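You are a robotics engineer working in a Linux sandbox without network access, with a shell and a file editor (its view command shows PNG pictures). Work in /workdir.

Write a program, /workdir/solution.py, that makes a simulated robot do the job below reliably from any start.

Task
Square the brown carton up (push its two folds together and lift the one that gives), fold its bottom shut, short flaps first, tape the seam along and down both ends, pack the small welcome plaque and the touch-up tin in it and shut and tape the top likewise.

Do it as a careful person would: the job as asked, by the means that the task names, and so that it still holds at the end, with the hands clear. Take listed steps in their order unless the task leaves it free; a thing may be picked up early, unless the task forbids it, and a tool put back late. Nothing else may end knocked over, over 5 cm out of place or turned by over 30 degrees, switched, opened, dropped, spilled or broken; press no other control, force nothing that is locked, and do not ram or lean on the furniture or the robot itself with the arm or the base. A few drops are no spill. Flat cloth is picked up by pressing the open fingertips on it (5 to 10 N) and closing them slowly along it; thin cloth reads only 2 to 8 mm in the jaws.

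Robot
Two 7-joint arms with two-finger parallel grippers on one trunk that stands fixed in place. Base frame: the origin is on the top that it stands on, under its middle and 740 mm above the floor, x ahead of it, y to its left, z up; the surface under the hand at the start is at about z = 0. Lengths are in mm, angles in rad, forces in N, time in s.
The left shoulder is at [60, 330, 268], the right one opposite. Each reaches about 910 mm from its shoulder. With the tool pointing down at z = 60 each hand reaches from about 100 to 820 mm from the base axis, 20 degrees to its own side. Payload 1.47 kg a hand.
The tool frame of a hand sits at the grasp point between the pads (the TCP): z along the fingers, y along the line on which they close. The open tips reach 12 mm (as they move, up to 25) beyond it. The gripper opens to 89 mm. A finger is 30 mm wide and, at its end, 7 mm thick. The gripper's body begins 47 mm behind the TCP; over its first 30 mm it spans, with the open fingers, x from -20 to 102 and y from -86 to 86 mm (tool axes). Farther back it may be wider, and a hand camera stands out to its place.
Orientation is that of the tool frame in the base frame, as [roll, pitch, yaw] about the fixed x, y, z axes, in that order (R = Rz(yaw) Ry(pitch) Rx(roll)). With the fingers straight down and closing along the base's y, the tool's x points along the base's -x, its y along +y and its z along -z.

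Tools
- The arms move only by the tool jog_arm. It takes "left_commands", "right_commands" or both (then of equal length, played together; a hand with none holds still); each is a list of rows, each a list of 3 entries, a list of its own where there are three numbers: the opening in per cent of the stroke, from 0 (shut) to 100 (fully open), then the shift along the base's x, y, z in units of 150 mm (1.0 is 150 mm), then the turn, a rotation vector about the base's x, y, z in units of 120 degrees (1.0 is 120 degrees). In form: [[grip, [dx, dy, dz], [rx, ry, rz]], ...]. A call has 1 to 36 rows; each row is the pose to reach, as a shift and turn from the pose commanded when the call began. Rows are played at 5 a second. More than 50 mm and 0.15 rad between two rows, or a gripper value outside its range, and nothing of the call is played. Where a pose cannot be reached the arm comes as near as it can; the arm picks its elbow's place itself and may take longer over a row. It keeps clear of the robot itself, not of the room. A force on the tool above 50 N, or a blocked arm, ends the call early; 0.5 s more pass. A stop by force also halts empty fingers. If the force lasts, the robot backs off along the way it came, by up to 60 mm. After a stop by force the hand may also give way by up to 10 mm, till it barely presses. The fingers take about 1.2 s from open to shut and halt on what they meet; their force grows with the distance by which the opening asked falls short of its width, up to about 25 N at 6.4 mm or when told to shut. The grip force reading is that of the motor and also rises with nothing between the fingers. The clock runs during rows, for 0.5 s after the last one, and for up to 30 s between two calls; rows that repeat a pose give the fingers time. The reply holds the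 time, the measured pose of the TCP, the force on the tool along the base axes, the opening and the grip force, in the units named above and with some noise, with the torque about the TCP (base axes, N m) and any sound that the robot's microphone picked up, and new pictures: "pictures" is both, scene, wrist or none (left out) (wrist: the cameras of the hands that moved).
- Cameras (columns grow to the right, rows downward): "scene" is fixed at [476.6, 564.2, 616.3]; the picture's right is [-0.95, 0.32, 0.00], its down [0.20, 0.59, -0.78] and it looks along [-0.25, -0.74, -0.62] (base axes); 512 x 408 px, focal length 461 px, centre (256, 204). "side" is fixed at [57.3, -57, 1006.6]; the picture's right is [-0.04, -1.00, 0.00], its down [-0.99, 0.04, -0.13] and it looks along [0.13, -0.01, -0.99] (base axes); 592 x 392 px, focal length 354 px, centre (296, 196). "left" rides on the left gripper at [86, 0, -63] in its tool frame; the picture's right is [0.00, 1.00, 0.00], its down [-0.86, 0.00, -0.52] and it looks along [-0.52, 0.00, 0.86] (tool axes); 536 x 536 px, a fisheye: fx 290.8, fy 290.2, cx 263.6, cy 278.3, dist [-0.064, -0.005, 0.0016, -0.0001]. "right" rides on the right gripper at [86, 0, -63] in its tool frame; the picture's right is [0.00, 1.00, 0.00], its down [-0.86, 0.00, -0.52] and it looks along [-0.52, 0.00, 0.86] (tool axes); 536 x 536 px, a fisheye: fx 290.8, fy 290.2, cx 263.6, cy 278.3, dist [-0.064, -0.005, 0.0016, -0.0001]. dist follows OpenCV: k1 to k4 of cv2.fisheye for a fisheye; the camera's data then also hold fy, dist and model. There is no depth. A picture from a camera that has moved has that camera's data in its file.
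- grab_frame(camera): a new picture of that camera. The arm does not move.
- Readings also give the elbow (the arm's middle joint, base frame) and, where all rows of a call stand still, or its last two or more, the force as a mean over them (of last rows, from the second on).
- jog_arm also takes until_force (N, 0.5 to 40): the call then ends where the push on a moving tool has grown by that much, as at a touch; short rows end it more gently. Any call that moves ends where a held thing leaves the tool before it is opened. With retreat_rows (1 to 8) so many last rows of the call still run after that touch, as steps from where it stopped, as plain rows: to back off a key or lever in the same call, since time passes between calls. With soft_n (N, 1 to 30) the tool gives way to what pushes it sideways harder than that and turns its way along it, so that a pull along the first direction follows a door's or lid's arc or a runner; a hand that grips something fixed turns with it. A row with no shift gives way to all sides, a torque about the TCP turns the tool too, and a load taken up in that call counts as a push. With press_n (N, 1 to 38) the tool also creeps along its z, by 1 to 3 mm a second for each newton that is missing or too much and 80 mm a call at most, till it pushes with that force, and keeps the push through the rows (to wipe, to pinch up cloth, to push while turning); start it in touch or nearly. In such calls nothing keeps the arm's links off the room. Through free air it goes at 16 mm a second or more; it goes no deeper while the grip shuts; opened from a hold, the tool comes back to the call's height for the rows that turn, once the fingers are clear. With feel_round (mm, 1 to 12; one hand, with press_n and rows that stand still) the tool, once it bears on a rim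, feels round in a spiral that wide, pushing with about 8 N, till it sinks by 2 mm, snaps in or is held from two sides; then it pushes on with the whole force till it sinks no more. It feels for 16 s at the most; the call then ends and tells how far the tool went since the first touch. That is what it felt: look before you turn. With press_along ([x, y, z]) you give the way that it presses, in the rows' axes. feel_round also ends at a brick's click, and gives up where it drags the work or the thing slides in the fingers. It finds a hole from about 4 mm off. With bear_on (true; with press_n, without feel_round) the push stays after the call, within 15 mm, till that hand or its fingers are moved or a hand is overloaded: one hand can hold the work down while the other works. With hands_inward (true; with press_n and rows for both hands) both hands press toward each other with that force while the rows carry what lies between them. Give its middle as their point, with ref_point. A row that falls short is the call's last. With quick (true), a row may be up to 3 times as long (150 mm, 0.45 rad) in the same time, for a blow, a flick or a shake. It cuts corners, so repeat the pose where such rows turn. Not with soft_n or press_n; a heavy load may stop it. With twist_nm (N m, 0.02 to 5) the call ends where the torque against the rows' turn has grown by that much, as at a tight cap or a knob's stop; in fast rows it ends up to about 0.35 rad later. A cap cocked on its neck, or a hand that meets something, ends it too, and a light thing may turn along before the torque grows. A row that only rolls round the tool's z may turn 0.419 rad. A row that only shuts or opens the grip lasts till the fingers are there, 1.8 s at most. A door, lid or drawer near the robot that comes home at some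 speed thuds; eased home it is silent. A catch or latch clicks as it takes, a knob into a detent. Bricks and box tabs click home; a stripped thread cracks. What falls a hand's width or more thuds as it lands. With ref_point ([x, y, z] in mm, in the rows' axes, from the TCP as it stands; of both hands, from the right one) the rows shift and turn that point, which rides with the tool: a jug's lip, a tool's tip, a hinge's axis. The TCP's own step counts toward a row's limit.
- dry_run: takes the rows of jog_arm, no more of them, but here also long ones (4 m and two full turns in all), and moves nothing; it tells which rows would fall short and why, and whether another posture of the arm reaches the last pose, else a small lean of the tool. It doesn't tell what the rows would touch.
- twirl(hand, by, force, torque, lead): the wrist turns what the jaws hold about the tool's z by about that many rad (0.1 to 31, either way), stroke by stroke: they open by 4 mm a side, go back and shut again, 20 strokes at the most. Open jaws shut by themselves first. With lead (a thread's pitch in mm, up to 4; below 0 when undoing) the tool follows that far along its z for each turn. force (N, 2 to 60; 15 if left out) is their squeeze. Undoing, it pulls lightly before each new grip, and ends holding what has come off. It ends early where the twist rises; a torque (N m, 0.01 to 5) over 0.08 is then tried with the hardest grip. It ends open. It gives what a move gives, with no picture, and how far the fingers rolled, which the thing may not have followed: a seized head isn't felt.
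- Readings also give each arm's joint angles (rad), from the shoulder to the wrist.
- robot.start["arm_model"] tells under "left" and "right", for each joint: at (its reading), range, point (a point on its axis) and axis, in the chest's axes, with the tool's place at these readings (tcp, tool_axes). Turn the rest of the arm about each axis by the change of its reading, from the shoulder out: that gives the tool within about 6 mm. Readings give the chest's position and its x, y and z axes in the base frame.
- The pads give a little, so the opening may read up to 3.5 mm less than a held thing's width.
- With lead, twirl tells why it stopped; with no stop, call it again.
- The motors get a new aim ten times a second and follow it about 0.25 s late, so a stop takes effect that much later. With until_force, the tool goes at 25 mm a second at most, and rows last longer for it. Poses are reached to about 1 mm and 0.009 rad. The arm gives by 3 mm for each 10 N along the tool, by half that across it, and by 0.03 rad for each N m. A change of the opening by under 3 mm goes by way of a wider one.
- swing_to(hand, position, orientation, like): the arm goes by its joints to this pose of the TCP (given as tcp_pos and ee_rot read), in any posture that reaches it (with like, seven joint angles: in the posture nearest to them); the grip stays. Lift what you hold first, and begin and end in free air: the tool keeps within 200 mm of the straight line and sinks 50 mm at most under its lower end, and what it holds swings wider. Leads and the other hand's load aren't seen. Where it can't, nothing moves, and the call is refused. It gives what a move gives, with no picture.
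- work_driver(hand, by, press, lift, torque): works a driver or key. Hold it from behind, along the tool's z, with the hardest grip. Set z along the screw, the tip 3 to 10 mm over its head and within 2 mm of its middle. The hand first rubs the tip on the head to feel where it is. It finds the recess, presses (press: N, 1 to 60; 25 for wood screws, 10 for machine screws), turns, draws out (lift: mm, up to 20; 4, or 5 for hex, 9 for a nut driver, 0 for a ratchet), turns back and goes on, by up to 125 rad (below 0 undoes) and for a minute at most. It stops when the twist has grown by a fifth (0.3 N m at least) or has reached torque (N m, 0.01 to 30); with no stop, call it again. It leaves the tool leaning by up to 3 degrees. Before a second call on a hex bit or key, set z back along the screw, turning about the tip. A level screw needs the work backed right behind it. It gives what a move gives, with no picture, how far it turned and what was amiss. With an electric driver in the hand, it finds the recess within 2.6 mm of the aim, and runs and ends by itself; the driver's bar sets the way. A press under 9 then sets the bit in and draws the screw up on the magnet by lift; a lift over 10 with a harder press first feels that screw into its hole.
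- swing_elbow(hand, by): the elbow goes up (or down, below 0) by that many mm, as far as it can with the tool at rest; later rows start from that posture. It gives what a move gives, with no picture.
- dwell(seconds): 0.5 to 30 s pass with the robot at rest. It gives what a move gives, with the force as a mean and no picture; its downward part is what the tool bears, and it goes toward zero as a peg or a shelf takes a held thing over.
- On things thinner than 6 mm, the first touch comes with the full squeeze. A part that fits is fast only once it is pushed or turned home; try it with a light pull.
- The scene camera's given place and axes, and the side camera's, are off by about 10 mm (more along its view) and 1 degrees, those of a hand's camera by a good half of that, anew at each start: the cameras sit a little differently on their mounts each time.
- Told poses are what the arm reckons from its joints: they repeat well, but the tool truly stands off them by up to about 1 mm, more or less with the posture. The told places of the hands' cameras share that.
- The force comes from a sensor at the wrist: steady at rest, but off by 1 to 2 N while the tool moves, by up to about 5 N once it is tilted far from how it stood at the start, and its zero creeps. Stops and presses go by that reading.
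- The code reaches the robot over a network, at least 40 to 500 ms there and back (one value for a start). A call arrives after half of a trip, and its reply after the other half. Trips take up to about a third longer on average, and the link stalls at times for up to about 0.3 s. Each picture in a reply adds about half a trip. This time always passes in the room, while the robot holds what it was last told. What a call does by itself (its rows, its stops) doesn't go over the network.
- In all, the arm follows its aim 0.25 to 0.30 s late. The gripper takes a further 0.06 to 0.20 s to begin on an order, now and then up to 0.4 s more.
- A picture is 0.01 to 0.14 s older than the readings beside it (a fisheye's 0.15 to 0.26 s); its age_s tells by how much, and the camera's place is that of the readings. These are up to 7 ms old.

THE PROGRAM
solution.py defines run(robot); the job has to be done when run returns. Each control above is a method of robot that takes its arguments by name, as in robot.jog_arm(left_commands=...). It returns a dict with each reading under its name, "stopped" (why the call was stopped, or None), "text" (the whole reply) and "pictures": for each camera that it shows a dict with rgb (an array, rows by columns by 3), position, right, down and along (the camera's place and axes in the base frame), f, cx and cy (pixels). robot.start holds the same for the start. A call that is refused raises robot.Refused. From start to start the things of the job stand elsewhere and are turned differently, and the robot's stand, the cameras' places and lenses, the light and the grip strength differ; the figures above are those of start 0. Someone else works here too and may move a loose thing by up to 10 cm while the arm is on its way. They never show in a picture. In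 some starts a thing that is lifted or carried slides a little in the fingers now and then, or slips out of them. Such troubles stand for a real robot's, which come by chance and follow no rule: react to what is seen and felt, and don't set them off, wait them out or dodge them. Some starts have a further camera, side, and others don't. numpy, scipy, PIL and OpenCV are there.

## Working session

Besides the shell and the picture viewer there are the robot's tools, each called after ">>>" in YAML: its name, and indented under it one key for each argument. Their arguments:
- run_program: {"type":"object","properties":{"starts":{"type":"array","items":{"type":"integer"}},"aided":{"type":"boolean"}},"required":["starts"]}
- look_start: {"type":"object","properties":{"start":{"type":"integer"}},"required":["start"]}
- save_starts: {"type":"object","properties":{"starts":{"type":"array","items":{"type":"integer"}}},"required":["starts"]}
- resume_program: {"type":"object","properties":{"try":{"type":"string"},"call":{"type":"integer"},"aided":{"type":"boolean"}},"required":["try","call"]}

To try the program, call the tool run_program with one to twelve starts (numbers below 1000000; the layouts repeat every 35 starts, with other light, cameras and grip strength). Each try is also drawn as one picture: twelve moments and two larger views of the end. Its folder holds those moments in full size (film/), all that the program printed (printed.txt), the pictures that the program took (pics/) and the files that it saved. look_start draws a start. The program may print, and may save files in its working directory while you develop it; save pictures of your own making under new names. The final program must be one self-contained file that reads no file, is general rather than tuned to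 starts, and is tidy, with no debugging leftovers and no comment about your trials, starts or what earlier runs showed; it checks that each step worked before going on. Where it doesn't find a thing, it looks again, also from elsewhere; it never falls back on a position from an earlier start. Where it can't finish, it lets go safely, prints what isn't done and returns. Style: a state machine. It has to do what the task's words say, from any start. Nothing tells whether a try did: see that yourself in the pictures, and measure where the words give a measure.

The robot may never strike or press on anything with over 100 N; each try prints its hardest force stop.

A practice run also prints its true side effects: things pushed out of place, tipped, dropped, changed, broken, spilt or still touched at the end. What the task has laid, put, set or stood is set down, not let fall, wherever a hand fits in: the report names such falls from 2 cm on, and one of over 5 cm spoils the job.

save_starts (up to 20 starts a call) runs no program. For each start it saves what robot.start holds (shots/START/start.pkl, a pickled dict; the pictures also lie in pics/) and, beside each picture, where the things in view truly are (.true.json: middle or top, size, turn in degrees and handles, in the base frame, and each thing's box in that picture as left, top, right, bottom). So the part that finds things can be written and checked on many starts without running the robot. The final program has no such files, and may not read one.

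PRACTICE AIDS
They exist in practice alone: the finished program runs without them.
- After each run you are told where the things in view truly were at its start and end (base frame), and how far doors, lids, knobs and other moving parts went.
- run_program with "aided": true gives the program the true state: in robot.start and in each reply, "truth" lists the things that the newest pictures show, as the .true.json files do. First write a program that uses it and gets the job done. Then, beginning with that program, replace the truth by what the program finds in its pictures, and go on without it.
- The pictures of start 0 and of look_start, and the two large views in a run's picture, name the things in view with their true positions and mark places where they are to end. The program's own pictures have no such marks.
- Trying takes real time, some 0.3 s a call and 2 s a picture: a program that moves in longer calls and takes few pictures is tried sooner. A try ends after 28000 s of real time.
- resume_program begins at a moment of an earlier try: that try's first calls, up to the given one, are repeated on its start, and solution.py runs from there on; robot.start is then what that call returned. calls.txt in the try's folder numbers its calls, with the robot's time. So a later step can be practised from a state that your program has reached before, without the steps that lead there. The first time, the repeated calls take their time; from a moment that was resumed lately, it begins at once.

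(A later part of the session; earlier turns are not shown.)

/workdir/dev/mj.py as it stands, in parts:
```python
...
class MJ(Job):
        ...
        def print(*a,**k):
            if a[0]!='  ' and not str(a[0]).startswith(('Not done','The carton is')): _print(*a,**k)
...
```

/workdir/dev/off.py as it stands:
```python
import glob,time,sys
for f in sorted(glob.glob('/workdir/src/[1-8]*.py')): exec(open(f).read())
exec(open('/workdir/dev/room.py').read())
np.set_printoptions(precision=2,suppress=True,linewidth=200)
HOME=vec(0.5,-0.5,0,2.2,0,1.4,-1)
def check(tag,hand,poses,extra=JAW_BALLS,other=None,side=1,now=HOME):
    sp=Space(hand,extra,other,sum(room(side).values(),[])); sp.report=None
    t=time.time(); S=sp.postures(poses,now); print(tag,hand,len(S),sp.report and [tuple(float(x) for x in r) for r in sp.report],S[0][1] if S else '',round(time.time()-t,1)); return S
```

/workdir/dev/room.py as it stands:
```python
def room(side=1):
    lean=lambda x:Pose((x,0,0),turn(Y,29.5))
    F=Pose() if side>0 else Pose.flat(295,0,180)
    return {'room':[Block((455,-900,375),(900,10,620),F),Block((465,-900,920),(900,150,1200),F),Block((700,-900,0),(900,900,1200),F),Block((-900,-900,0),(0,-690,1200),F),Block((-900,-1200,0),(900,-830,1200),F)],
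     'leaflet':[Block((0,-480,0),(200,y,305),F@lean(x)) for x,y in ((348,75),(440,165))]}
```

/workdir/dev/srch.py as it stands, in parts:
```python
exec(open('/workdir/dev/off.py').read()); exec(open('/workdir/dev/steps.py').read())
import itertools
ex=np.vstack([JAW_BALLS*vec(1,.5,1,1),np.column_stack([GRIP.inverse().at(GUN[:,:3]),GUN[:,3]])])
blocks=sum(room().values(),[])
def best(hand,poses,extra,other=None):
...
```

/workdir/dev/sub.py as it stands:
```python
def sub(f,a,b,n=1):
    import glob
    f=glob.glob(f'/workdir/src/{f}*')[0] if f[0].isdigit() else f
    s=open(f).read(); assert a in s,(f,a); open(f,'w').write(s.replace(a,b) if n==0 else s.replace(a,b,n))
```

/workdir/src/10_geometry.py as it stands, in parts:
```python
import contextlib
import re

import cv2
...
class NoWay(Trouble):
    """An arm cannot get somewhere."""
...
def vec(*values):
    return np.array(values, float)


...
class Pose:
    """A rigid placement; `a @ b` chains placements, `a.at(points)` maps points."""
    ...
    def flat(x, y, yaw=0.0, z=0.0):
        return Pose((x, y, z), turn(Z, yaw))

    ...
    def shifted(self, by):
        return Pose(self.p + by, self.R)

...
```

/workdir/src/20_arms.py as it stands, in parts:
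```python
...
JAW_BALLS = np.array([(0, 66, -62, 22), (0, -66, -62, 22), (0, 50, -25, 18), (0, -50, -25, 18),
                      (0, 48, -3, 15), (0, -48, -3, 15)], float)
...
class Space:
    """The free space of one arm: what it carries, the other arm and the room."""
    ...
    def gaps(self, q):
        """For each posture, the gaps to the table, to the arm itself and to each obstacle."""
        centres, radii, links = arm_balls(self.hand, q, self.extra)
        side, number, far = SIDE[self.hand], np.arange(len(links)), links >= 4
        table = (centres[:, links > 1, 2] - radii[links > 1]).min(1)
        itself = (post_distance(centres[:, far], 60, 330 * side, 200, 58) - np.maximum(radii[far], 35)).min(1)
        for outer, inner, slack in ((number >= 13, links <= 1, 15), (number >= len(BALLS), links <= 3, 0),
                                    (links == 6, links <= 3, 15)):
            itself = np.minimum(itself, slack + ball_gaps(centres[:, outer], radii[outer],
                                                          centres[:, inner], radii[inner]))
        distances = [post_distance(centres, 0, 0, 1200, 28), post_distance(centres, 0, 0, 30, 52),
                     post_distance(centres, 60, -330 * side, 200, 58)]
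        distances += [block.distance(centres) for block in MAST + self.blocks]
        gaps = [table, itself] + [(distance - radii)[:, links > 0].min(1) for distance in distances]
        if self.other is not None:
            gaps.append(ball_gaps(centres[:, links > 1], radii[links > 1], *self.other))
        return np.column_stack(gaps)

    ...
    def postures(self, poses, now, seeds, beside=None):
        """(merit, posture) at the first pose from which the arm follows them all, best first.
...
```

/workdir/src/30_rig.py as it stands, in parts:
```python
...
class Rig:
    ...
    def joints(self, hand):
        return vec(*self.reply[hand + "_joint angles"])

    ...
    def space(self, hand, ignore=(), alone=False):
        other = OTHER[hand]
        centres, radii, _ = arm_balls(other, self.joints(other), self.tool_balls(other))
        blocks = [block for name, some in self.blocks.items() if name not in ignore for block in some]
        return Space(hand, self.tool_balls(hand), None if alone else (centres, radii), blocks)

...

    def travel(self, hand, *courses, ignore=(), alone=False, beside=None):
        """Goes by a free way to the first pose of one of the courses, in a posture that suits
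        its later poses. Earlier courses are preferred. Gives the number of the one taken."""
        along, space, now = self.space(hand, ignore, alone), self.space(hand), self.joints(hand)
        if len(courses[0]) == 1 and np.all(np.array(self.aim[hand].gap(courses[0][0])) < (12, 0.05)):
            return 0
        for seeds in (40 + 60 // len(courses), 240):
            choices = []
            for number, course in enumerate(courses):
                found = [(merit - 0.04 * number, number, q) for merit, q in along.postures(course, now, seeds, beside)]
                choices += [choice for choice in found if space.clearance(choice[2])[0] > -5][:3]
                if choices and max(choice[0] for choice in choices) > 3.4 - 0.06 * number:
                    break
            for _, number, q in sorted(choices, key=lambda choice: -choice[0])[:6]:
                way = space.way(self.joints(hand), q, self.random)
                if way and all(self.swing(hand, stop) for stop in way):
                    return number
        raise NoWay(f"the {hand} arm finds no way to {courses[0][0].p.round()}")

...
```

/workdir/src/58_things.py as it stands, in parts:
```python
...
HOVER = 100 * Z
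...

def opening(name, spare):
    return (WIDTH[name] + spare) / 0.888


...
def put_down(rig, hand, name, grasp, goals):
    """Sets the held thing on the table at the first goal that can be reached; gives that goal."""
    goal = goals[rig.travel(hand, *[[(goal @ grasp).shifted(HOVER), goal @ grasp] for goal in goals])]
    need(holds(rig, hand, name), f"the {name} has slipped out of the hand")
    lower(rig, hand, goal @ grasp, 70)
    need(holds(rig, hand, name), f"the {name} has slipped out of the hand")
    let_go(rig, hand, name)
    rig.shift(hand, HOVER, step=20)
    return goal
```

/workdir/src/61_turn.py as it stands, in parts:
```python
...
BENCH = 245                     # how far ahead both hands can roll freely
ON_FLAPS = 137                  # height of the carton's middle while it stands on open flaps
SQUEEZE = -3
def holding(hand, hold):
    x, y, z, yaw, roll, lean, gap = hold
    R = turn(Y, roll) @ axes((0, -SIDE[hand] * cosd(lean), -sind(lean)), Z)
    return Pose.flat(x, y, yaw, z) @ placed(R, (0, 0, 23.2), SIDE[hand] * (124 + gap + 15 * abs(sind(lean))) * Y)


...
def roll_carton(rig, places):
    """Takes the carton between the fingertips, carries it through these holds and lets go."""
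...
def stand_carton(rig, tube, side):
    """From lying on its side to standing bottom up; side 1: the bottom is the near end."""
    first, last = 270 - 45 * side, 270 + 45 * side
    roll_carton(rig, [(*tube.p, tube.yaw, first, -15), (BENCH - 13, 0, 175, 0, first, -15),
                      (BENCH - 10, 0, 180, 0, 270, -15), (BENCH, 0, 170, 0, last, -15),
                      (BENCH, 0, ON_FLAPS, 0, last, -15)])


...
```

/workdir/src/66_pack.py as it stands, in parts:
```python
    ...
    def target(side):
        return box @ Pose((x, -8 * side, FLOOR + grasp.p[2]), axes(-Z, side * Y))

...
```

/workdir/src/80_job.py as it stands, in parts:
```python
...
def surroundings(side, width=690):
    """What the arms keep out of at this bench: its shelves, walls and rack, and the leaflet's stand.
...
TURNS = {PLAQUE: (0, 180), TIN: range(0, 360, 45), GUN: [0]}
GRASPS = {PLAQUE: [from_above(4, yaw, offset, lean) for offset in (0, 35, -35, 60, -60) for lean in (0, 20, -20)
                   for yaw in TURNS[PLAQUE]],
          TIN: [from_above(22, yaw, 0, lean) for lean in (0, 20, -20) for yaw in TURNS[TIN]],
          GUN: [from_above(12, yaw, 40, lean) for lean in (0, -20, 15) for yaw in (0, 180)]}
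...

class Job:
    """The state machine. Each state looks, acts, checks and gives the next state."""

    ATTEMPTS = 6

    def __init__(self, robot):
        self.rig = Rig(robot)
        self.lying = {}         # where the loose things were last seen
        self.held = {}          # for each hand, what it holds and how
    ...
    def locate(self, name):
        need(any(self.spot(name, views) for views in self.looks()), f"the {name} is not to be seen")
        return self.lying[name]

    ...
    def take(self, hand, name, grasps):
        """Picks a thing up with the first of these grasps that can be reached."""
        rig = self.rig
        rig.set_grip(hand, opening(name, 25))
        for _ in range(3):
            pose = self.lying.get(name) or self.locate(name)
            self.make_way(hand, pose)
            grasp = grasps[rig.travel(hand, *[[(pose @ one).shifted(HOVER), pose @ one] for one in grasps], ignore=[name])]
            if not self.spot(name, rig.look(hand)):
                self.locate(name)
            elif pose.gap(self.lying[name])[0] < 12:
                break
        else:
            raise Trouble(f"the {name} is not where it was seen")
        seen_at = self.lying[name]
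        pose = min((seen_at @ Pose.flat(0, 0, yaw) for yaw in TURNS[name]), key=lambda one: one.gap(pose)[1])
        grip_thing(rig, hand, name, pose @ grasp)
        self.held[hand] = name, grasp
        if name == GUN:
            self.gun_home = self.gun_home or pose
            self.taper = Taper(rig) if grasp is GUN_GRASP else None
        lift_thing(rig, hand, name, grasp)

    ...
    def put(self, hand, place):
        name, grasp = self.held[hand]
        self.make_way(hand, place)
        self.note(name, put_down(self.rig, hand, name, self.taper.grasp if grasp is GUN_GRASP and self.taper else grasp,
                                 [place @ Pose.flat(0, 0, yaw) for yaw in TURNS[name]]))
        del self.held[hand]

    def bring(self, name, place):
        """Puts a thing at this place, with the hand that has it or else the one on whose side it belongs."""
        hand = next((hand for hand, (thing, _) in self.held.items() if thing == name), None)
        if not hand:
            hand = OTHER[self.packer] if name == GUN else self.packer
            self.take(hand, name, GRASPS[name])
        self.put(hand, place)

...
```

```bash
cd /workdir && export OMP_NUM_THREADS=1 && cat dev/np.py && cat > /tmp/h.py <<'E'
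exec(open('/workdir/dev/off.py').read())
hand=sys.argv[1]
def test(places):
    holds = [(*places[0], 42)] + [(*place, SQUEEZE) for place in places] + [(*places[-1], 25)]
    sp=Space(hand,JAW_BALLS*vec(1,.65,1,1),None,surroundings(-1)); sp.report=None
    S=sp.postures([holding(hand,h) for h in holds],HOME,150)
    return ('%s %.2f/%d'%('+' if S else '-',*sp.report[0][:2])) if sp.report else '-'
T=(213,8,89,0)
for first in (200,215,225,235,250,270,290,315):
    o=[]
    for l0,l1 in ((-15,-15),(-15,0),(-15,10),(-8,-8)):
        last=first-90
        o.append(test([(*T,first,l0),(BENCH-13,0,175,0,first,l0),(BENCH,0,185,0,first-45,(l0+l1)/2),(BENCH,0,170,0,last,l1),(BENCH,0,ON_FLAPS,0,last,l1)]))
    print(hand,first,o)
E
python3 /tmp/h.py left > /tmp/o1 & python3 /tmp/h.py right >/tmp/o2; wait; cat /tmp/o1 /tmp/o2
```

```text
exec(open('/workdir/dev/off.py').read())
def best(hand,poses,extra=JAW_BALLS,blocks=(),side=1,other=None,detail=False):
    sp=Space(hand,extra,other,surroundings(side)+list(blocks)); random=np.random.default_rng(0)
    q=vec(0,-.3,0,2.2,0,1.5,0)+random.uniform(-1,1,(100,7))*vec(2,1.4,1.5,.4,1.4,.9,2.6)
    q,there=reach(hand,poses[0],np.clip(q,LOW,HIGH),rounds=35,ease=0.15); first=q=q[there&(q[:,5]>.2)&(abs(q[:,2])<1.8)&(abs(q[:,4])<1.9)]
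    if not len(q): return 'none'
    room,clear,haste=joint_room(q),sp.clearance(q),np.zeros(len(q)); Q=[q]
    for a,b in zip(poses,poses[1:]):
        for p in line(a,b,25,.12):
            m,there=reach(hand,p,q); haste=np.maximum(haste,np.abs(m-q).max(1)); q=m
            room=np.where(there,np.minimum(room,joint_room(q)),-1); clear=np.minimum(clear,sp.clearance(q))
        Q.append(q)
    merit=4*np.minimum(room,.45)+np.minimum(clear,45)/20-3*np.maximum(haste-.2,0)-.1*norm(first[:,[2,4]]); k=merit.argmax()
    return f'{room[k]:.2f}/{clear[k]:.0f}/{haste[k]:.2f} {first[k].round(1)}'+(' rooms '+str(np.array([joint_room(q[k]) for q in Q]))+' end '+str(Q[-1][k].round(1)) if detail else '')
left 200 ['- -1.00/-31', '+ 0.08/16', '+ 0.13/25', '- 0.04/-7']
left 215 ['- -1.00/-23', '+ 0.11/23', '+ 0.16/30', '- 0.05/-3']
left 225 ['- -1.00/-19', '+ 0.14/23', '+ 0.17/23', '- 0.06/0']
left 235 ['- -1.00/-17', '+ 0.16/16', '+ 0.18/16', '+ 0.07/4']
left 250 ['- 0.01/-5', '+ 0.19/10', '+ 0.19/10', '+ 0.09/1']
left 270 ['+ 0.10/6', '+ 0.20/6', '+ 0.21/6', '- 0.14/-3']
left 290 ['+ 0.21/10', '+ 0.20/10', '+ 0.21/10', '+ 0.20/1']
left 315 ['+ 0.32/23', '+ 0.20/23', '+ 0.16/12', '+ 0.26/16']
right 200 ['- -1.00/-31', '+ 0.08/13', '+ 0.13/13', '- 0.04/-7']
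right 215 ['- -1.00/-23', '+ 0.11/23', '+ 0.16/30', '- 0.05/-3']
right 225 ['- -1.00/-19', '+ 0.14/27', '+ 0.17/28', '- 0.06/0']
right 235 ['- -1.00/-8', '+ 0.16/22', '+ 0.14/22', '+ 0.07/5']
right 250 ['- 0.01/-6', '+ 0.19/16', '+ 0.19/16', '+ 0.09/9']
right 270 ['+ 0.10/13', '+ 0.20/13', '+ 0.21/13', '+ 0.14/5']
right 290 ['+ 0.20/16', '+ 0.20/16', '+ 0.20/16', '+ 0.19/9']
right 315 ['+ 0.31/28', '+ 0.20/28', '+ 0.16/11', '+ 0.26/23']
```

```bash
cd /workdir && export OMP_NUM_THREADS=1 && python3 - <<'E'
exec(open('dev/sub.py').read())
sub('61','''    first, last = 270 - 45 * side, 270 + 45 * side
    roll_carton(rig, [(*tube.p, tube.yaw, first, -15), (BENCH - 13, 0, 175, 0, first, -15),
                      (BENCH - 10, 0, 180, 0, 270, -15), (BENCH, 0, 170, 0, last, -15),
                      (BENCH, 0, ON_FLAPS, 0, last, -15)])''','''    half, whole = ((270, -15), (315, -15)) if side > 0 else ((180, -3), (135, 10))
    roll_carton(rig, [(*tube.p, tube.yaw, 225, -15), (BENCH - 13 * side, 0, 175, 0, 225, -15),
                      (BENCH - 10 * side, 0, 190 - 10 * side, 0, *half), (BENCH, 0, 170, 0, *whole),
                      (BENCH, 0, ON_FLAPS, 0, *whole)])''')
sub('20','''        table = (centres[:, links > 1, 2] - radii[links > 1]).min(1)
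''','''        table = (centres[..., 2] - radii - 20 * (radii > 39))[:, links > 1].min(1)
''')
sub('30','''    def travel(self''','''    def reaches(self, hand, course, ignore):
        return bool(self.space(hand, ignore, alone=True).postures(course, self.joints(hand), 50))

    def travel(self''')
sub('58','''def opening(name''','''def descent(target):
    return [target.shifted(HOVER), target]


def opening(name''')
sub('58','*[[(goal @ grasp).shifted(HOVER), goal @ grasp] for goal in goals])]','*[descent(goal @ grasp) for goal in goals])]')
sub('80','*[[(pose @ one).shifted(HOVER), pose @ one] for one in grasps]','*[descent(pose @ one) for one in grasps]')
sub('80','''            self.take(hand, name, GRASPS[name])
''','''            pose = self.lying.get(name) or self.locate(name)
            grasps = list(itertools.islice((
                grasp for grasp in GRASPS[name] if self.rig.reaches(hand, descent(pose @ grasp), [name])
                and any(self.rig.reaches(hand, descent(goal @ grasp), [name]) for goal in alike(name, place))), 8))
            if not grasps:
                raise NoWay(f"the {hand} hand cannot move the {name}")
            self.take(hand, name, grasps)
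''')
sub('80','''[place @ Pose.flat(0, 0, yaw) for yaw in TURNS[name]]))''','''alike(name, place)))''')
sub('80','''        seen_at = self.lying[name]
        pose = min((seen_at @ Pose.flat(0, 0, yaw) for yaw in TURNS[name]), key''','''        pose = min(alike(name, self.lying[name]), key''')
sub('80','''class Job:''','''def alike(name, pose):
    """The poses in which a thing lies just as it does in this one."""
    return [pose @ Pose.flat(0, 0, yaw) for yaw in TURNS[name]]


class Job:''')
sub('10','import re\n','import itertools\nimport re\n')
E
(python3 dev/mj.py 2 21 16 & python3 dev/mj.py 2 27 9; wait) 2>&1 | sed 's/  */ /g'
```

```text
clear_bench (bottom): the right hand cannot move the plaque
start 27 ended in clear_bench bottom calls 7 swings 7 carried 0 cpu 2
start 9 ended in inspect_tape top calls 338 swings 149 carried 493 cpu 27
start 21 ended in inspect_tape top calls 388 swings 161 carried 494 cpu 30
return_gun (bottom): the left arm finds no way to [292. 223. 134.]
start 16 ended in return_gun bottom calls 218 swings 108 carried 499 cpu 21
```

```bash
cd /workdir && wc -l src/*.py && cat src/80_job.py
```

```text
  119 src/10_geometry.py
  263 src/20_arms.py
  193 src/30_rig.py
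  195 src/40_view.py
  105 src/45_figures.py
   79 src/58_things.py
   92 src/60_square.py
   53 src/61_turn.py
  112 src/62_flaps.py
  142 src/64_tape.py
   38 src/66_pack.py
  398 src/80_job.py
 1789 total
# ---------------------------------------------------------------- the job

def surroundings(side, width=690):
    """What the arms keep out of at this bench: its shelves, walls and rack, and the leaflet's stand.
    side 1: the robot faces the wall; -1: it has the wall behind it. width: how far off the rack is."""
    bench = Pose() if side > 0 else Pose.flat(295, 0, 180)
    fixed = [((455, -900, 375), (900, 10, 620)), ((465, -900, 920), (900, 150, 1200)),
             ((700, -900, 0), (900, 900, 1200)), ((-900, -900, 0), (170, -width, 1200)),
             ((-900, -1200, 0), (900, -830, 1200))]
    return ([Block(*corners, bench) for corners in fixed]
            + [Block((0, -480, 0), (200, y, 305), bench @ Pose(x * X, turn(Y, 29.5))) for x, y in ((348, 75), (440, 165))])


def viewpoints(hand):
    """Poses from which a hand looks over the table, the most telling first."""
    side, back, ahead = SIDE[hand], axes((sind(10), 0, -cosd(10)), X), axes(-Z, -X)
    return [Pose((260, 150 * side, 400), from_end(hand, 22)), Pose((250, 230 * side, 340), back),
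            Pose((330, 200 * side, 330), ahead), Pose((250, 460 * side, 330), back),
            Pose((200, 110 * side, 380), back), Pose((330, 400 * side, 330), ahead)]


# For each side that the robot may face: where things are out of the way and easy to take.
PARKING = {1: {PLAQUE: Pose.flat(560, 255), TIN: Pose.flat(410, 275), GUN: Pose.flat(60, -565, 8)},
           -1: {PLAQUE: Pose.flat(-255, -280), TIN: Pose.flat(-165, -205), GUN: Pose.flat(320, 195, 135)}}
TURNS = {PLAQUE: (0, 180), TIN: range(0, 360, 45), GUN: [0]}
GRASPS = {PLAQUE: [from_above(4, yaw, offset, lean) for offset in (0, 35, -35, 60, -60) for lean in (0, 20, -20)
                   for yaw in TURNS[PLAQUE]],
          TIN: [from_above(22, yaw, 0, lean) for lean in (0, 20, -20) for yaw in TURNS[TIN]],
          GUN: [from_above(12, yaw, 40, lean) for lean in (0, -20, 15) for yaw in (0, 180)]}
BENCH_PLACE, TAPING_PLACE = Pose.flat(BENCH, 0), Pose.flat(205, -35, -2)
# The angles of the flaps (left, right, far, near) at each stage.
OPEN, SHORT_IN, AJAR, SHUT = (0, 0, 0, 0), (84, 84, 0, 0), (86, 86, 42, 42), (90, 90, 90, 90)


def alike(name, pose):
    """The poses in which a thing lies just as it does in this one."""
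    return [pose @ Pose.flat(0, 0, yaw) for yaw in TURNS[name]]


class Job:
    """The state machine. Each state looks, acts, checks and gives the next state."""

    ATTEMPTS = 6

    def __init__(self, robot):
        self.rig = Rig(robot)
        self.lying = {}         # where the loose things were last seen
        self.held = {}          # for each hand, what it holds and how
        self.side = self.box = self.doubted = self.gun_home = self.taper = None
        self.retry = None       # the state that follows trouble
        self.end = "bottom"
        self.to_do = ["square the carton up", "fold the bottom shut", "tape the bottom", "pack the plaque",
                      "pack the tin", "fold the top shut", "tape the top"]
        self.entered = []

    def run(self):
        state = self.survey
        while state:
            if self.attempts(state) >= self.ATTEMPTS:
                return self.give_up()
            log("STATE", state.__name__)  # DEV
            self.entered.append((state, self.end))
            self.retry = state
            try:
                state = state()
            except (Trouble, self.rig.robot.Refused) as trouble:
                print(f"{state.__name__} ({self.end}): {trouble}")
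                log("TROUBLE", trouble)  # DEV
                self.back_off()
                state = self.retry
        print("The carton is packed and taped.")

    def attempts(self, state):
        return self.entered.count((state, self.end))

    def done(self, task):
        self.to_do = [other for other in self.to_do if other != task]

    def back_off(self):
        """Takes both hands off the work."""
        rig = self.rig
        for hand in HANDS:
            if hand in self.held and not holds(rig, hand, self.held[hand][0]):
                self.lying.pop(self.held.pop(hand)[0], None)
                rig.load[hand] = np.zeros((0, 4))
            if hand not in self.held and 1.5 < rig.width(hand) < 10:
                rig.set_grip(hand, 20)
            if rig.aim[hand].p[2] < 260:
                rig.shift(hand, 15 * Z - 25 * rig.aim[hand].R[:, 2], step=10)
                rig.shift(hand, min(130, 290 - rig.aim[hand].p[2]) * Z, until_force=15)

    def give_up(self):
        for hand, (name, _) in list(self.held.items()):
            try:
                self.put(hand, self.gun_home if name == GUN else self.lying[name])
            except (Trouble, self.rig.robot.Refused) as trouble:
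                print(f"The {name} could not be put down: {trouble}")
        print("Not done: " + ", ".join(self.to_do or ["put the tape gun back"]))

    # ------------------------------------------------------------ looking

    def looks(self, first=0):
        """Ever more views, from one viewpoint after another."""
        views = []
        for poses in list(zip(*map(viewpoints, HANDS)))[first:]:
            try:
                views = views + self.rig.look_from({hand: pose for hand, pose in zip(HANDS, poses) if hand not in self.held})
            except NoWay:
                continue
            yield views

    def spot(self, name, views):
        """Looks for a loose thing in these views and notes where it lies."""
        taken = [block for other in (PLAQUE, GUN) if other != name for block in self.rig.blocks.get(other, [])]
        figure = (name in self.lying and recognise(name, self.lying[name], views)) or find(name, views, taken)
        seen(self.rig, name, figure, views)  # DEV
        if figure:
            self.note(name, figure.pose)
        return figure

    def note(self, name, pose):
        self.lying[name] = pose
        self.rig.blocks[name] = [Block(*corners, pose) for corners in OUTLINE[name]]

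    def locate(self, name):
        need(any(self.spot(name, views) for views in self.looks()), f"the {name} is not to be seen")
        return self.lying[name]

    def still_there(self, name, *hands):
        figure = recognise(name, self.lying[name], self.rig.look(*hands))
        return figure and self.lying[name].gap(figure.pose)[0] < 8

    def locate_carton(self, figure_of, shapes):
        """Fits the opened carton in each of these shapes, the likeliest first: where it is expected,
        then farther from there. Gives the shape that it has, and the views."""
        for views in self.looks():
            for offsets in ([(0, 0)], [(x, y) for x in (-70, 0, 70) for y in (-70, 0, 70)]):
                figures = [figure_of(self.box.shifted((x, y, 0)), shape) for shape in shapes for x, y in offsets]
                for figure in figures:
                    fit([figure], views, (30, 18, 10, 6, 4))
                figure = max(figures, key=lambda one: one.match + 0.02 * (one is figures[0]))
                seen(self.rig, "box", figure, views)  # DEV
                if shows(figure, 40):
                    self.box = figure.pose.shifted(self.box.p[2] * Z)
                    self.rig.blocks[CARTON] = [Block(*bounds(figure.build(*figure.values[3:])), figure.pose)]
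                    return figure.values[3:], views
        raise Trouble("the carton does not look as it should")

    def locate_box(self, *shapes):
        return self.locate_carton(box_figure, shapes)

    def box_to(self, place, *shapes, slack=25):
        """Finds the standing carton and, if it is too far from the place, slides it there. Gives its flaps."""
        goal = place.shifted(self.box.p[2] * Z)
        for _ in range(3):
            flaps, _ = self.locate_box(*shapes)
            if np.dot(self.box.gap(goal), (1, 120)) < slack:
                return flaps
            slide_carton(self.rig, self.box, goal, LID + 8 + 80 * cosd(flaps.min()))
            self.box = goal
        raise Trouble("the carton does not follow the hands")

    # ------------------------------------------------------------ handling loose things

    @property
    def packer(self):
        return LEFT if self.side > 0 else RIGHT

    def take(self, hand, name, grasps):
        """Picks a thing up with the first of these grasps that can be reached."""
        rig = self.rig
        rig.set_grip(hand, opening(name, 25))
        for _ in range(3):
            pose = self.lying.get(name) or self.locate(name)
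            self.make_way(hand, pose)
            grasp = grasps[rig.travel(hand, *[descent(pose @ one) for one in grasps], ignore=[name])]
            if not self.spot(name, rig.look(hand)):
                self.locate(name)
            elif pose.gap(self.lying[name])[0] < 12:
                break
        else:
            raise Trouble(f"the {name} is not where it was seen")
        pose = min(alike(name, self.lying[name]), key=lambda one: one.gap(pose)[1])
        grip_thing(rig, hand, name, pose @ grasp)
        self.held[hand] = name, grasp
        if name == GUN:
            self.gun_home = self.gun_home or pose
            self.taper = Taper(rig) if grasp is GUN_GRASP else None
        lift_thing(rig, hand, name, grasp)

    def make_way(self, hand, pose):
        """The other hand withdraws if this one has to work on its side."""
        if SIDE[hand] * pose.p[1] < -60:
            self.rig.travel(OTHER[hand], [viewpoints(OTHER[hand])[3]])

    def put(self, hand, place):
        name, grasp = self.held[hand]
        self.make_way(hand, place)
        self.note(name, put_down(self.rig, hand, name, self.taper.grasp if grasp is GUN_GRASP and self.taper else grasp,
                                 alike(name, place)))
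        del self.held[hand]

    def bring(self, name, place):
        """Puts a thing at this place, with the hand that has it or else the one on whose side it belongs."""
        hand = next((hand for hand, (thing, _) in self.held.items() if thing == name), None)
        if not hand:
            hand = OTHER[self.packer] if name == GUN else self.packer
            pose = self.lying.get(name) or self.locate(name)
            grasps = list(itertools.islice((
                grasp for grasp in GRASPS[name] if self.rig.reaches(hand, descent(pose @ grasp), [name])
                and any(self.rig.reaches(hand, descent(goal @ grasp), [name]) for goal in alike(name, place))), 8))
            if not grasps:
                raise NoWay(f"the {hand} hand cannot move the {name}")
            self.take(hand, name, grasps)
        self.put(hand, place)

    def park(self, name):
        self.bring(name, PARKING[self.side][name])

    def fetch(self, hand, name, grasps):
        """Gets a thing into the hand with one of these grasps, by way of its parking place if need be."""
        if hand in self.held and self.held[hand][1] in grasps:
            return
        if not self.held:
            with contextlib.suppress(NoWay):
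                return self.take(hand, name, grasps)
        self.park(name)
        self.take(hand, name, grasps)

    def within(self, name):
        """Where a loose thing lies in the carton's frame, if it lies inside."""
        place = self.box.inverse().at((self.lying.get(name) or self.locate(name)).p)
        return place if not self.held and (np.abs(place[:2]) < (85, 120)).all() else None

    def pack(self, name, x):
        self.locate_box(OPEN)
        if self.within(name) is None:
            self.fetch(self.packer, name, GRASPS[name][:len(TURNS[name])])
            if not set_inside(self.rig, self.packer, name, self.box, self.held[self.packer][1], x):
                self.park(name)
                raise Trouble(f"the {name} does not get down to the carton's floor")
            del self.held[self.packer]
            self.lying[name] = self.box @ Pose(x * X)
        self.rig.blocks.pop(name, None)
        self.done(f"pack the {name}")

    # ------------------------------------------------------------ the states

    def survey(self):
        """Finds the things, and from them how the hands' cameras truly sit."""
        rig = self.rig
        rig.blocks = {"room": surroundings(1) + surroundings(-1) + [Block((-900, -900, 0), (900, 900, 60))]}
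        rig.set_grips(100, 100)
        for views in self.looks():
            if len(views) < 6:
                continue
            for pose in search(Figure(BROWN, flat_parts), views, LOOKS[CARTON][2], [], 1):
                fit([Figure(BROWN, flat_parts, pose)], views, mounts=rig.mounts.values())
            figures = {name: self.spot(name, views) for name in LOOKS}
            if all(figures.values()):
                fit(figures.values(), views, mounts=rig.mounts.values())
                for name, figure in figures.items():
                    self.note(name, figure.pose)
                    seen(rig, name, figure, views)  # DEV
                self.side = facing(self.lying[CARTON])
                gun_reach = np.abs(self.lying[GUN].at(HULL[GUN][:, :3])[:, 1]) + HULL[GUN][:, 3]
                rig.blocks["room"] = surroundings(self.side, max(690, gun_reach[1] + 115, gun_reach.max() + 60))
                return self.clear_bench
        raise Trouble("not to be seen: " + ", ".join(name for name in LOOKS if name not in self.lying))

    def clear_bench(self):
        """Moves the plaque and the tin out of the room that the carton and the hands need."""
        flat = self.lying[CARTON]
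        needed = [Block((-160, -330, 0), (160, 165, 50), pose) for pose in (flat, squaring_place(flat))]
        needed.append(Block((110, -450, 0), (370, 450, 50)))
        for name in (PLAQUE, TIN):
            pose = self.lying.get(name) or self.locate(name)
            if any((block.distance(pose.at(HULL[name][:, :3])) < HULL[name][:, 3]).any() for block in needed):
                self.park(name)
        return self.centre_carton

    def centre_carton(self):
        for _ in range(4):
            flat = self.locate(CARTON)
            way, angle = flat.gap(squaring_place(flat))
            if way < 8 and angle < 0.055:
                return self.square_carton
            drag_flat(self.rig, flat, squaring_place(flat), self.check_flat)
            self.note(CARTON, squaring_place(flat))
        raise Trouble("the flat carton does not follow the hands")

    def check_flat(self):
        """Makes sure from close by that the flat carton still lies there; if it did after all, not again."""
        flat = self.lying[CARTON]
        if not self.doubted or self.doubted.gap(flat)[0] > 4:
            self.doubted = flat
            need(self.still_there(CARTON, *HANDS), "the carton has been moved")

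    def square_carton(self):
        flat, self.retry = self.lying[CARTON], self.centre_carton
        square_up(self.rig, flat, (1.5, 0, -1.5)[self.attempts(self.square_carton) % 3], self.check_flat)
        self.box = Pose.flat(*flat.p[:2], wrap(flat.yaw, 180), 89)
        self.rig.blocks[CARTON] = [Block((-137, -160, -89), (137, 160, 89), self.box)]
        return self.stand_bottom_up

    def stand_bottom_up(self):
        (angle,), _ = self.locate_carton(lambda tube, shape: Figure(BROWN, tube_parts, tube, shape, [10]), [[90]])
        need(abs(angle - 90) < 35, "the carton has not stayed open")
        stand_carton(self.rig, self.box, self.side)
        self.done("square the carton up")
        self.expect_box(BENCH_PLACE.shifted(ON_FLAPS * Z))
        return self.fold_short

    def expect_box(self, box):
        self.box, self.rig.blocks[CARTON] = box, carton_block(box)

    def fold_short(self):
        self.box_to(BENCH_PLACE, OPEN, SHORT_IN)
        fold_short_flaps(self.rig, self.box, 150 if self.end == "bottom" else 138)
        return self.fold_long

    def fold_long(self):
        flaps = self.box_to(BENCH_PLACE, SHORT_IN, (0, 84, 0, 0), (84, 0, 0, 0), AJAR, slack=35)
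        if flaps[:2].min() < 30:
            return self.fold_short
        if flaps[2:].min() < 25:
            fold_long_flaps(self.rig, self.box, flaps[2])
        return self.tack

    def tack(self):
        if self.held:
            self.park(GUN)
        if self.box_to(TAPING_PLACE, AJAR, SHUT, slack=15)[2:].min() < 15:
            return self.fold_long
        self.done(f"fold the {self.end} shut")
        self.fetch(RIGHT, GUN, [GUN_GRASP])
        self.taper.tack(self.box)
        return self.tape

    def tape(self):
        self.retry = self.tape_again
        _, views = self.locate_box(SHUT, AJAR)
        log("tack share", tape_share(self.box, views, range(-60, -25, 8), [LID]))  # DEV
        if tape_share(self.box, views, range(-60, -25, 8), [LID]) < 0.4:
            return self.tack
        self.fetch(RIGHT, GUN, [GUN_GRASP])
        self.taper.strip(self.box)
        return self.return_gun

    def tape_again(self):
        if self.held:
            self.park(GUN)
        self.box_to(TAPING_PLACE, SHUT, AJAR, slack=15)
        return self.tape

    def return_gun(self):
        try:
            self.bring(GUN, self.gun_home)
        except NoWay:
            self.park(GUN)
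            self.bring(GUN, self.gun_home)
        self.gun_home = None
        return self.inspect_tape

    def inspect_tape(self):
        _, views = self.locate_box(SHUT)
        shares = [tape_share(self.box, views, range(-115, 116, 10), [LID])]
        shares += [tape_share(self.box, views, [y], LID - np.arange(10, 41, 6)) for y in (124, -124)]
        log("tape shares", shares)  # DEV
        if shares[0] < 0.85 or min(shares) < 0.6:
            return self.tape_again
        self.done(f"tape the {self.end}")
        return self.turn_upright if self.end == "bottom" else None

    def turn_upright(self):
        self.box_to(BENCH_PLACE, SHUT, slack=15)
        flip_carton(self.rig, self.box)
        self.expect_box(BENCH_PLACE.shifted(LID * Z))
        self.end = "top"
        return self.pack_plaque

    def pack_plaque(self):
        self.pack(PLAQUE, 0)
        return self.make_room

    def make_room(self):
        beyond = self.within(PLAQUE)[0] > 5
        push_plaque_aside(self.rig, self.packer, self.box @ Pose.flat(0, 0, 180 * beyond))
        self.lying[PLAQUE] = self.box @ Pose((55 if beyond else -55) * X)
        return self.pack_tin

    def pack_tin(self):
        self.pack(TIN, -5 * np.sign(self.box.inverse().at(self.lying[PLAQUE].p)[0]))
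        return self.fold_short


def run(robot):
    Job(robot).run()
```

```bash
cd /workdir && cat src/58_things.py src/66_pack.py
```

```text
# ---------------------------------------------------------------- picking and placing
# A loose thing's frame: origin on the table under its middle (the gun: its handle), x along it.

WIDTH = {PLAQUE: 52, TIN: 51, GUN: 23}
OUTLINE = {PLAQUE: [((-100, -26, 0), (100, 26, 19))], TIN: [((-26, -26, 0), (26, 26, 46))],
           GUN: [((-65, -13, 0), (75, 13, 46)), ((73, -29, 0), (185, 83, 60)), ((185, -48, 0), (250, 30, 58))],
           CARTON: [((-137, -290, 0), (137, 120, 14))]}
HULL = {PLAQUE: np.array([(x, 0, 10, 28) for x in (-80, -40, 40, 80)], float),
        TIN: np.array([(0, 0, 23, 33)], float),
        GUN: np.array([(-45, 0, 29, 18), (-10, 0, 29, 18), (55, 0, 29, 18), (195, -15, 29, 32), (232, -28, 29, 30)]
                      + [(129 + 31 * cosd(a), 27 + 31 * sind(a), 29, 34) for a in range(0, 360, 60)])}
HOVER = 100 * Z


def from_above(height, yaw=0, offset=0, lean=0):
    """A grasp with the fingertips at this height."""
    R = turn(Z, yaw) @ turn(Y, lean) @ axes(-Z, X)
    return placed(R, (0, 0, 22), (offset, 0, height + 15 * abs(sind(lean))))


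def descent(target):
    return [target.shifted(HOVER), target]


def opening(name, spare):
    return (WIDTH[name] + spare) / 0.888


def holds(rig, hand, name):
    return abs(rig.width(hand) - WIDTH[name]) < 6


def grip_thing(rig, hand, name, target):
    """From above the thing, goes down and grips it."""
    down = rig.move(hand, target.shifted(HOVER), target.shifted(65 * Z)) and rig.move(hand, target, until_force=9)
    if down:
        rig.set_grip(hand, 0)
        if holds(rig, hand, name):
            return
        rig.set_grip(hand, 100)
    rig.shift(hand, HOVER, step=15)
    raise Trouble(f"the fingers do not get round the {name}")


def lift_thing(rig, hand, name, grasp):
    rig.blocks.pop(name, None)
    rig.load[hand] = np.column_stack([grasp.inverse().at(HULL[name][:, :3]), HULL[name][:, 3]])
    rig.shift(hand, HOVER, step=15)
    need(holds(rig, hand, name), f"the {name} has slipped out of the hand")


def lower(rig, hand, target, start):
    """Lowers the held thing until it is borne; gives how far above the target that was.
    One that hangs askew in the fingers touches early, and is pressed level."""
    rig.move(hand, target.shifted(start * Z), step=20)
    for force in (4, 9):
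        rig.move(hand, target.shifted(-4 * Z), step=4, until_force=force)
        early = rig.pose(hand).p[2] - target.p[2]
        if early < 7:
            break
    return early


def let_go(rig, hand, name, spare=20):
    rig.set_grip(hand, opening(name, spare))
    rig.load[hand] = np.zeros((0, 4))


def put_down(rig, hand, name, grasp, goals):
    """Sets the held thing on the table at the first goal that can be reached; gives that goal."""
    goal = goals[rig.travel(hand, *[descent(goal @ grasp) for goal in goals])]
    need(holds(rig, hand, name), f"the {name} has slipped out of the hand")
    lower(rig, hand, goal @ grasp, 70)
    need(holds(rig, hand, name), f"the {name} has slipped out of the hand")
    let_go(rig, hand, name)
    rig.shift(hand, HOVER, step=20)
    return goal


# ---------------------------------------------------------------- packing

FLOOR = -44.5                   # height of the carton's floor over its middle


def set_inside(rig, hand, name, box, grasp, x):
    """Sets the held thing on the floor of the open carton; tells whether it got there."""
    def target(side):
        return box @ Pose((x, -8 * side, FLOOR + grasp.p[2]), axes(-Z, side * Y))

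    side = (1, -1)[rig.travel(hand, *[[target(side).shifted(215 * Z), target(side)] for side in (1, -1)],
                              ignore=[CARTON])]
    need(holds(rig, hand, name), f"the {name} has slipped out of the hand")
    inside = lower(rig, hand, target(side), 205) < 15
    need(holds(rig, hand, name), f"the {name} has slipped out of the hand")
    if inside:
        let_go(rig, hand, name, 9)
    rig.move(hand, target(side).shifted(215 * Z), step=20)
    return inside


def push_plaque_aside(rig, hand, box):
    """Slides the plaque to the wall at the carton's -x, which frees the middle of the floor."""
    def finger(side, x, lean, height):
        return box @ placed(turn(Y, lean) @ axes(-Z, side * Y), (0, 0, 24.2), (x, -8 * side, FLOOR + height))

    def course(side):
        return [finger(side, 47, -16, 215), finger(side, 47, -16, 7), finger(side, -17, 5, 7),
                finger(side, -10, 5, 12), finger(side, -8, 5, 215)]

    rig.set_grip(hand, 0)
    poses = course((1, -1)[rig.travel(hand, course(1), course(-1), ignore=[CARTON])])
    down = rig.move(hand, poses[1], until_force=5)
    rig.move(hand, *(poses[2:4] if down else poses[:1]), step=6)
    rig.move(hand, poses[4], step=20)
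    need(down, "the finger does not get down beside the plaque")
```

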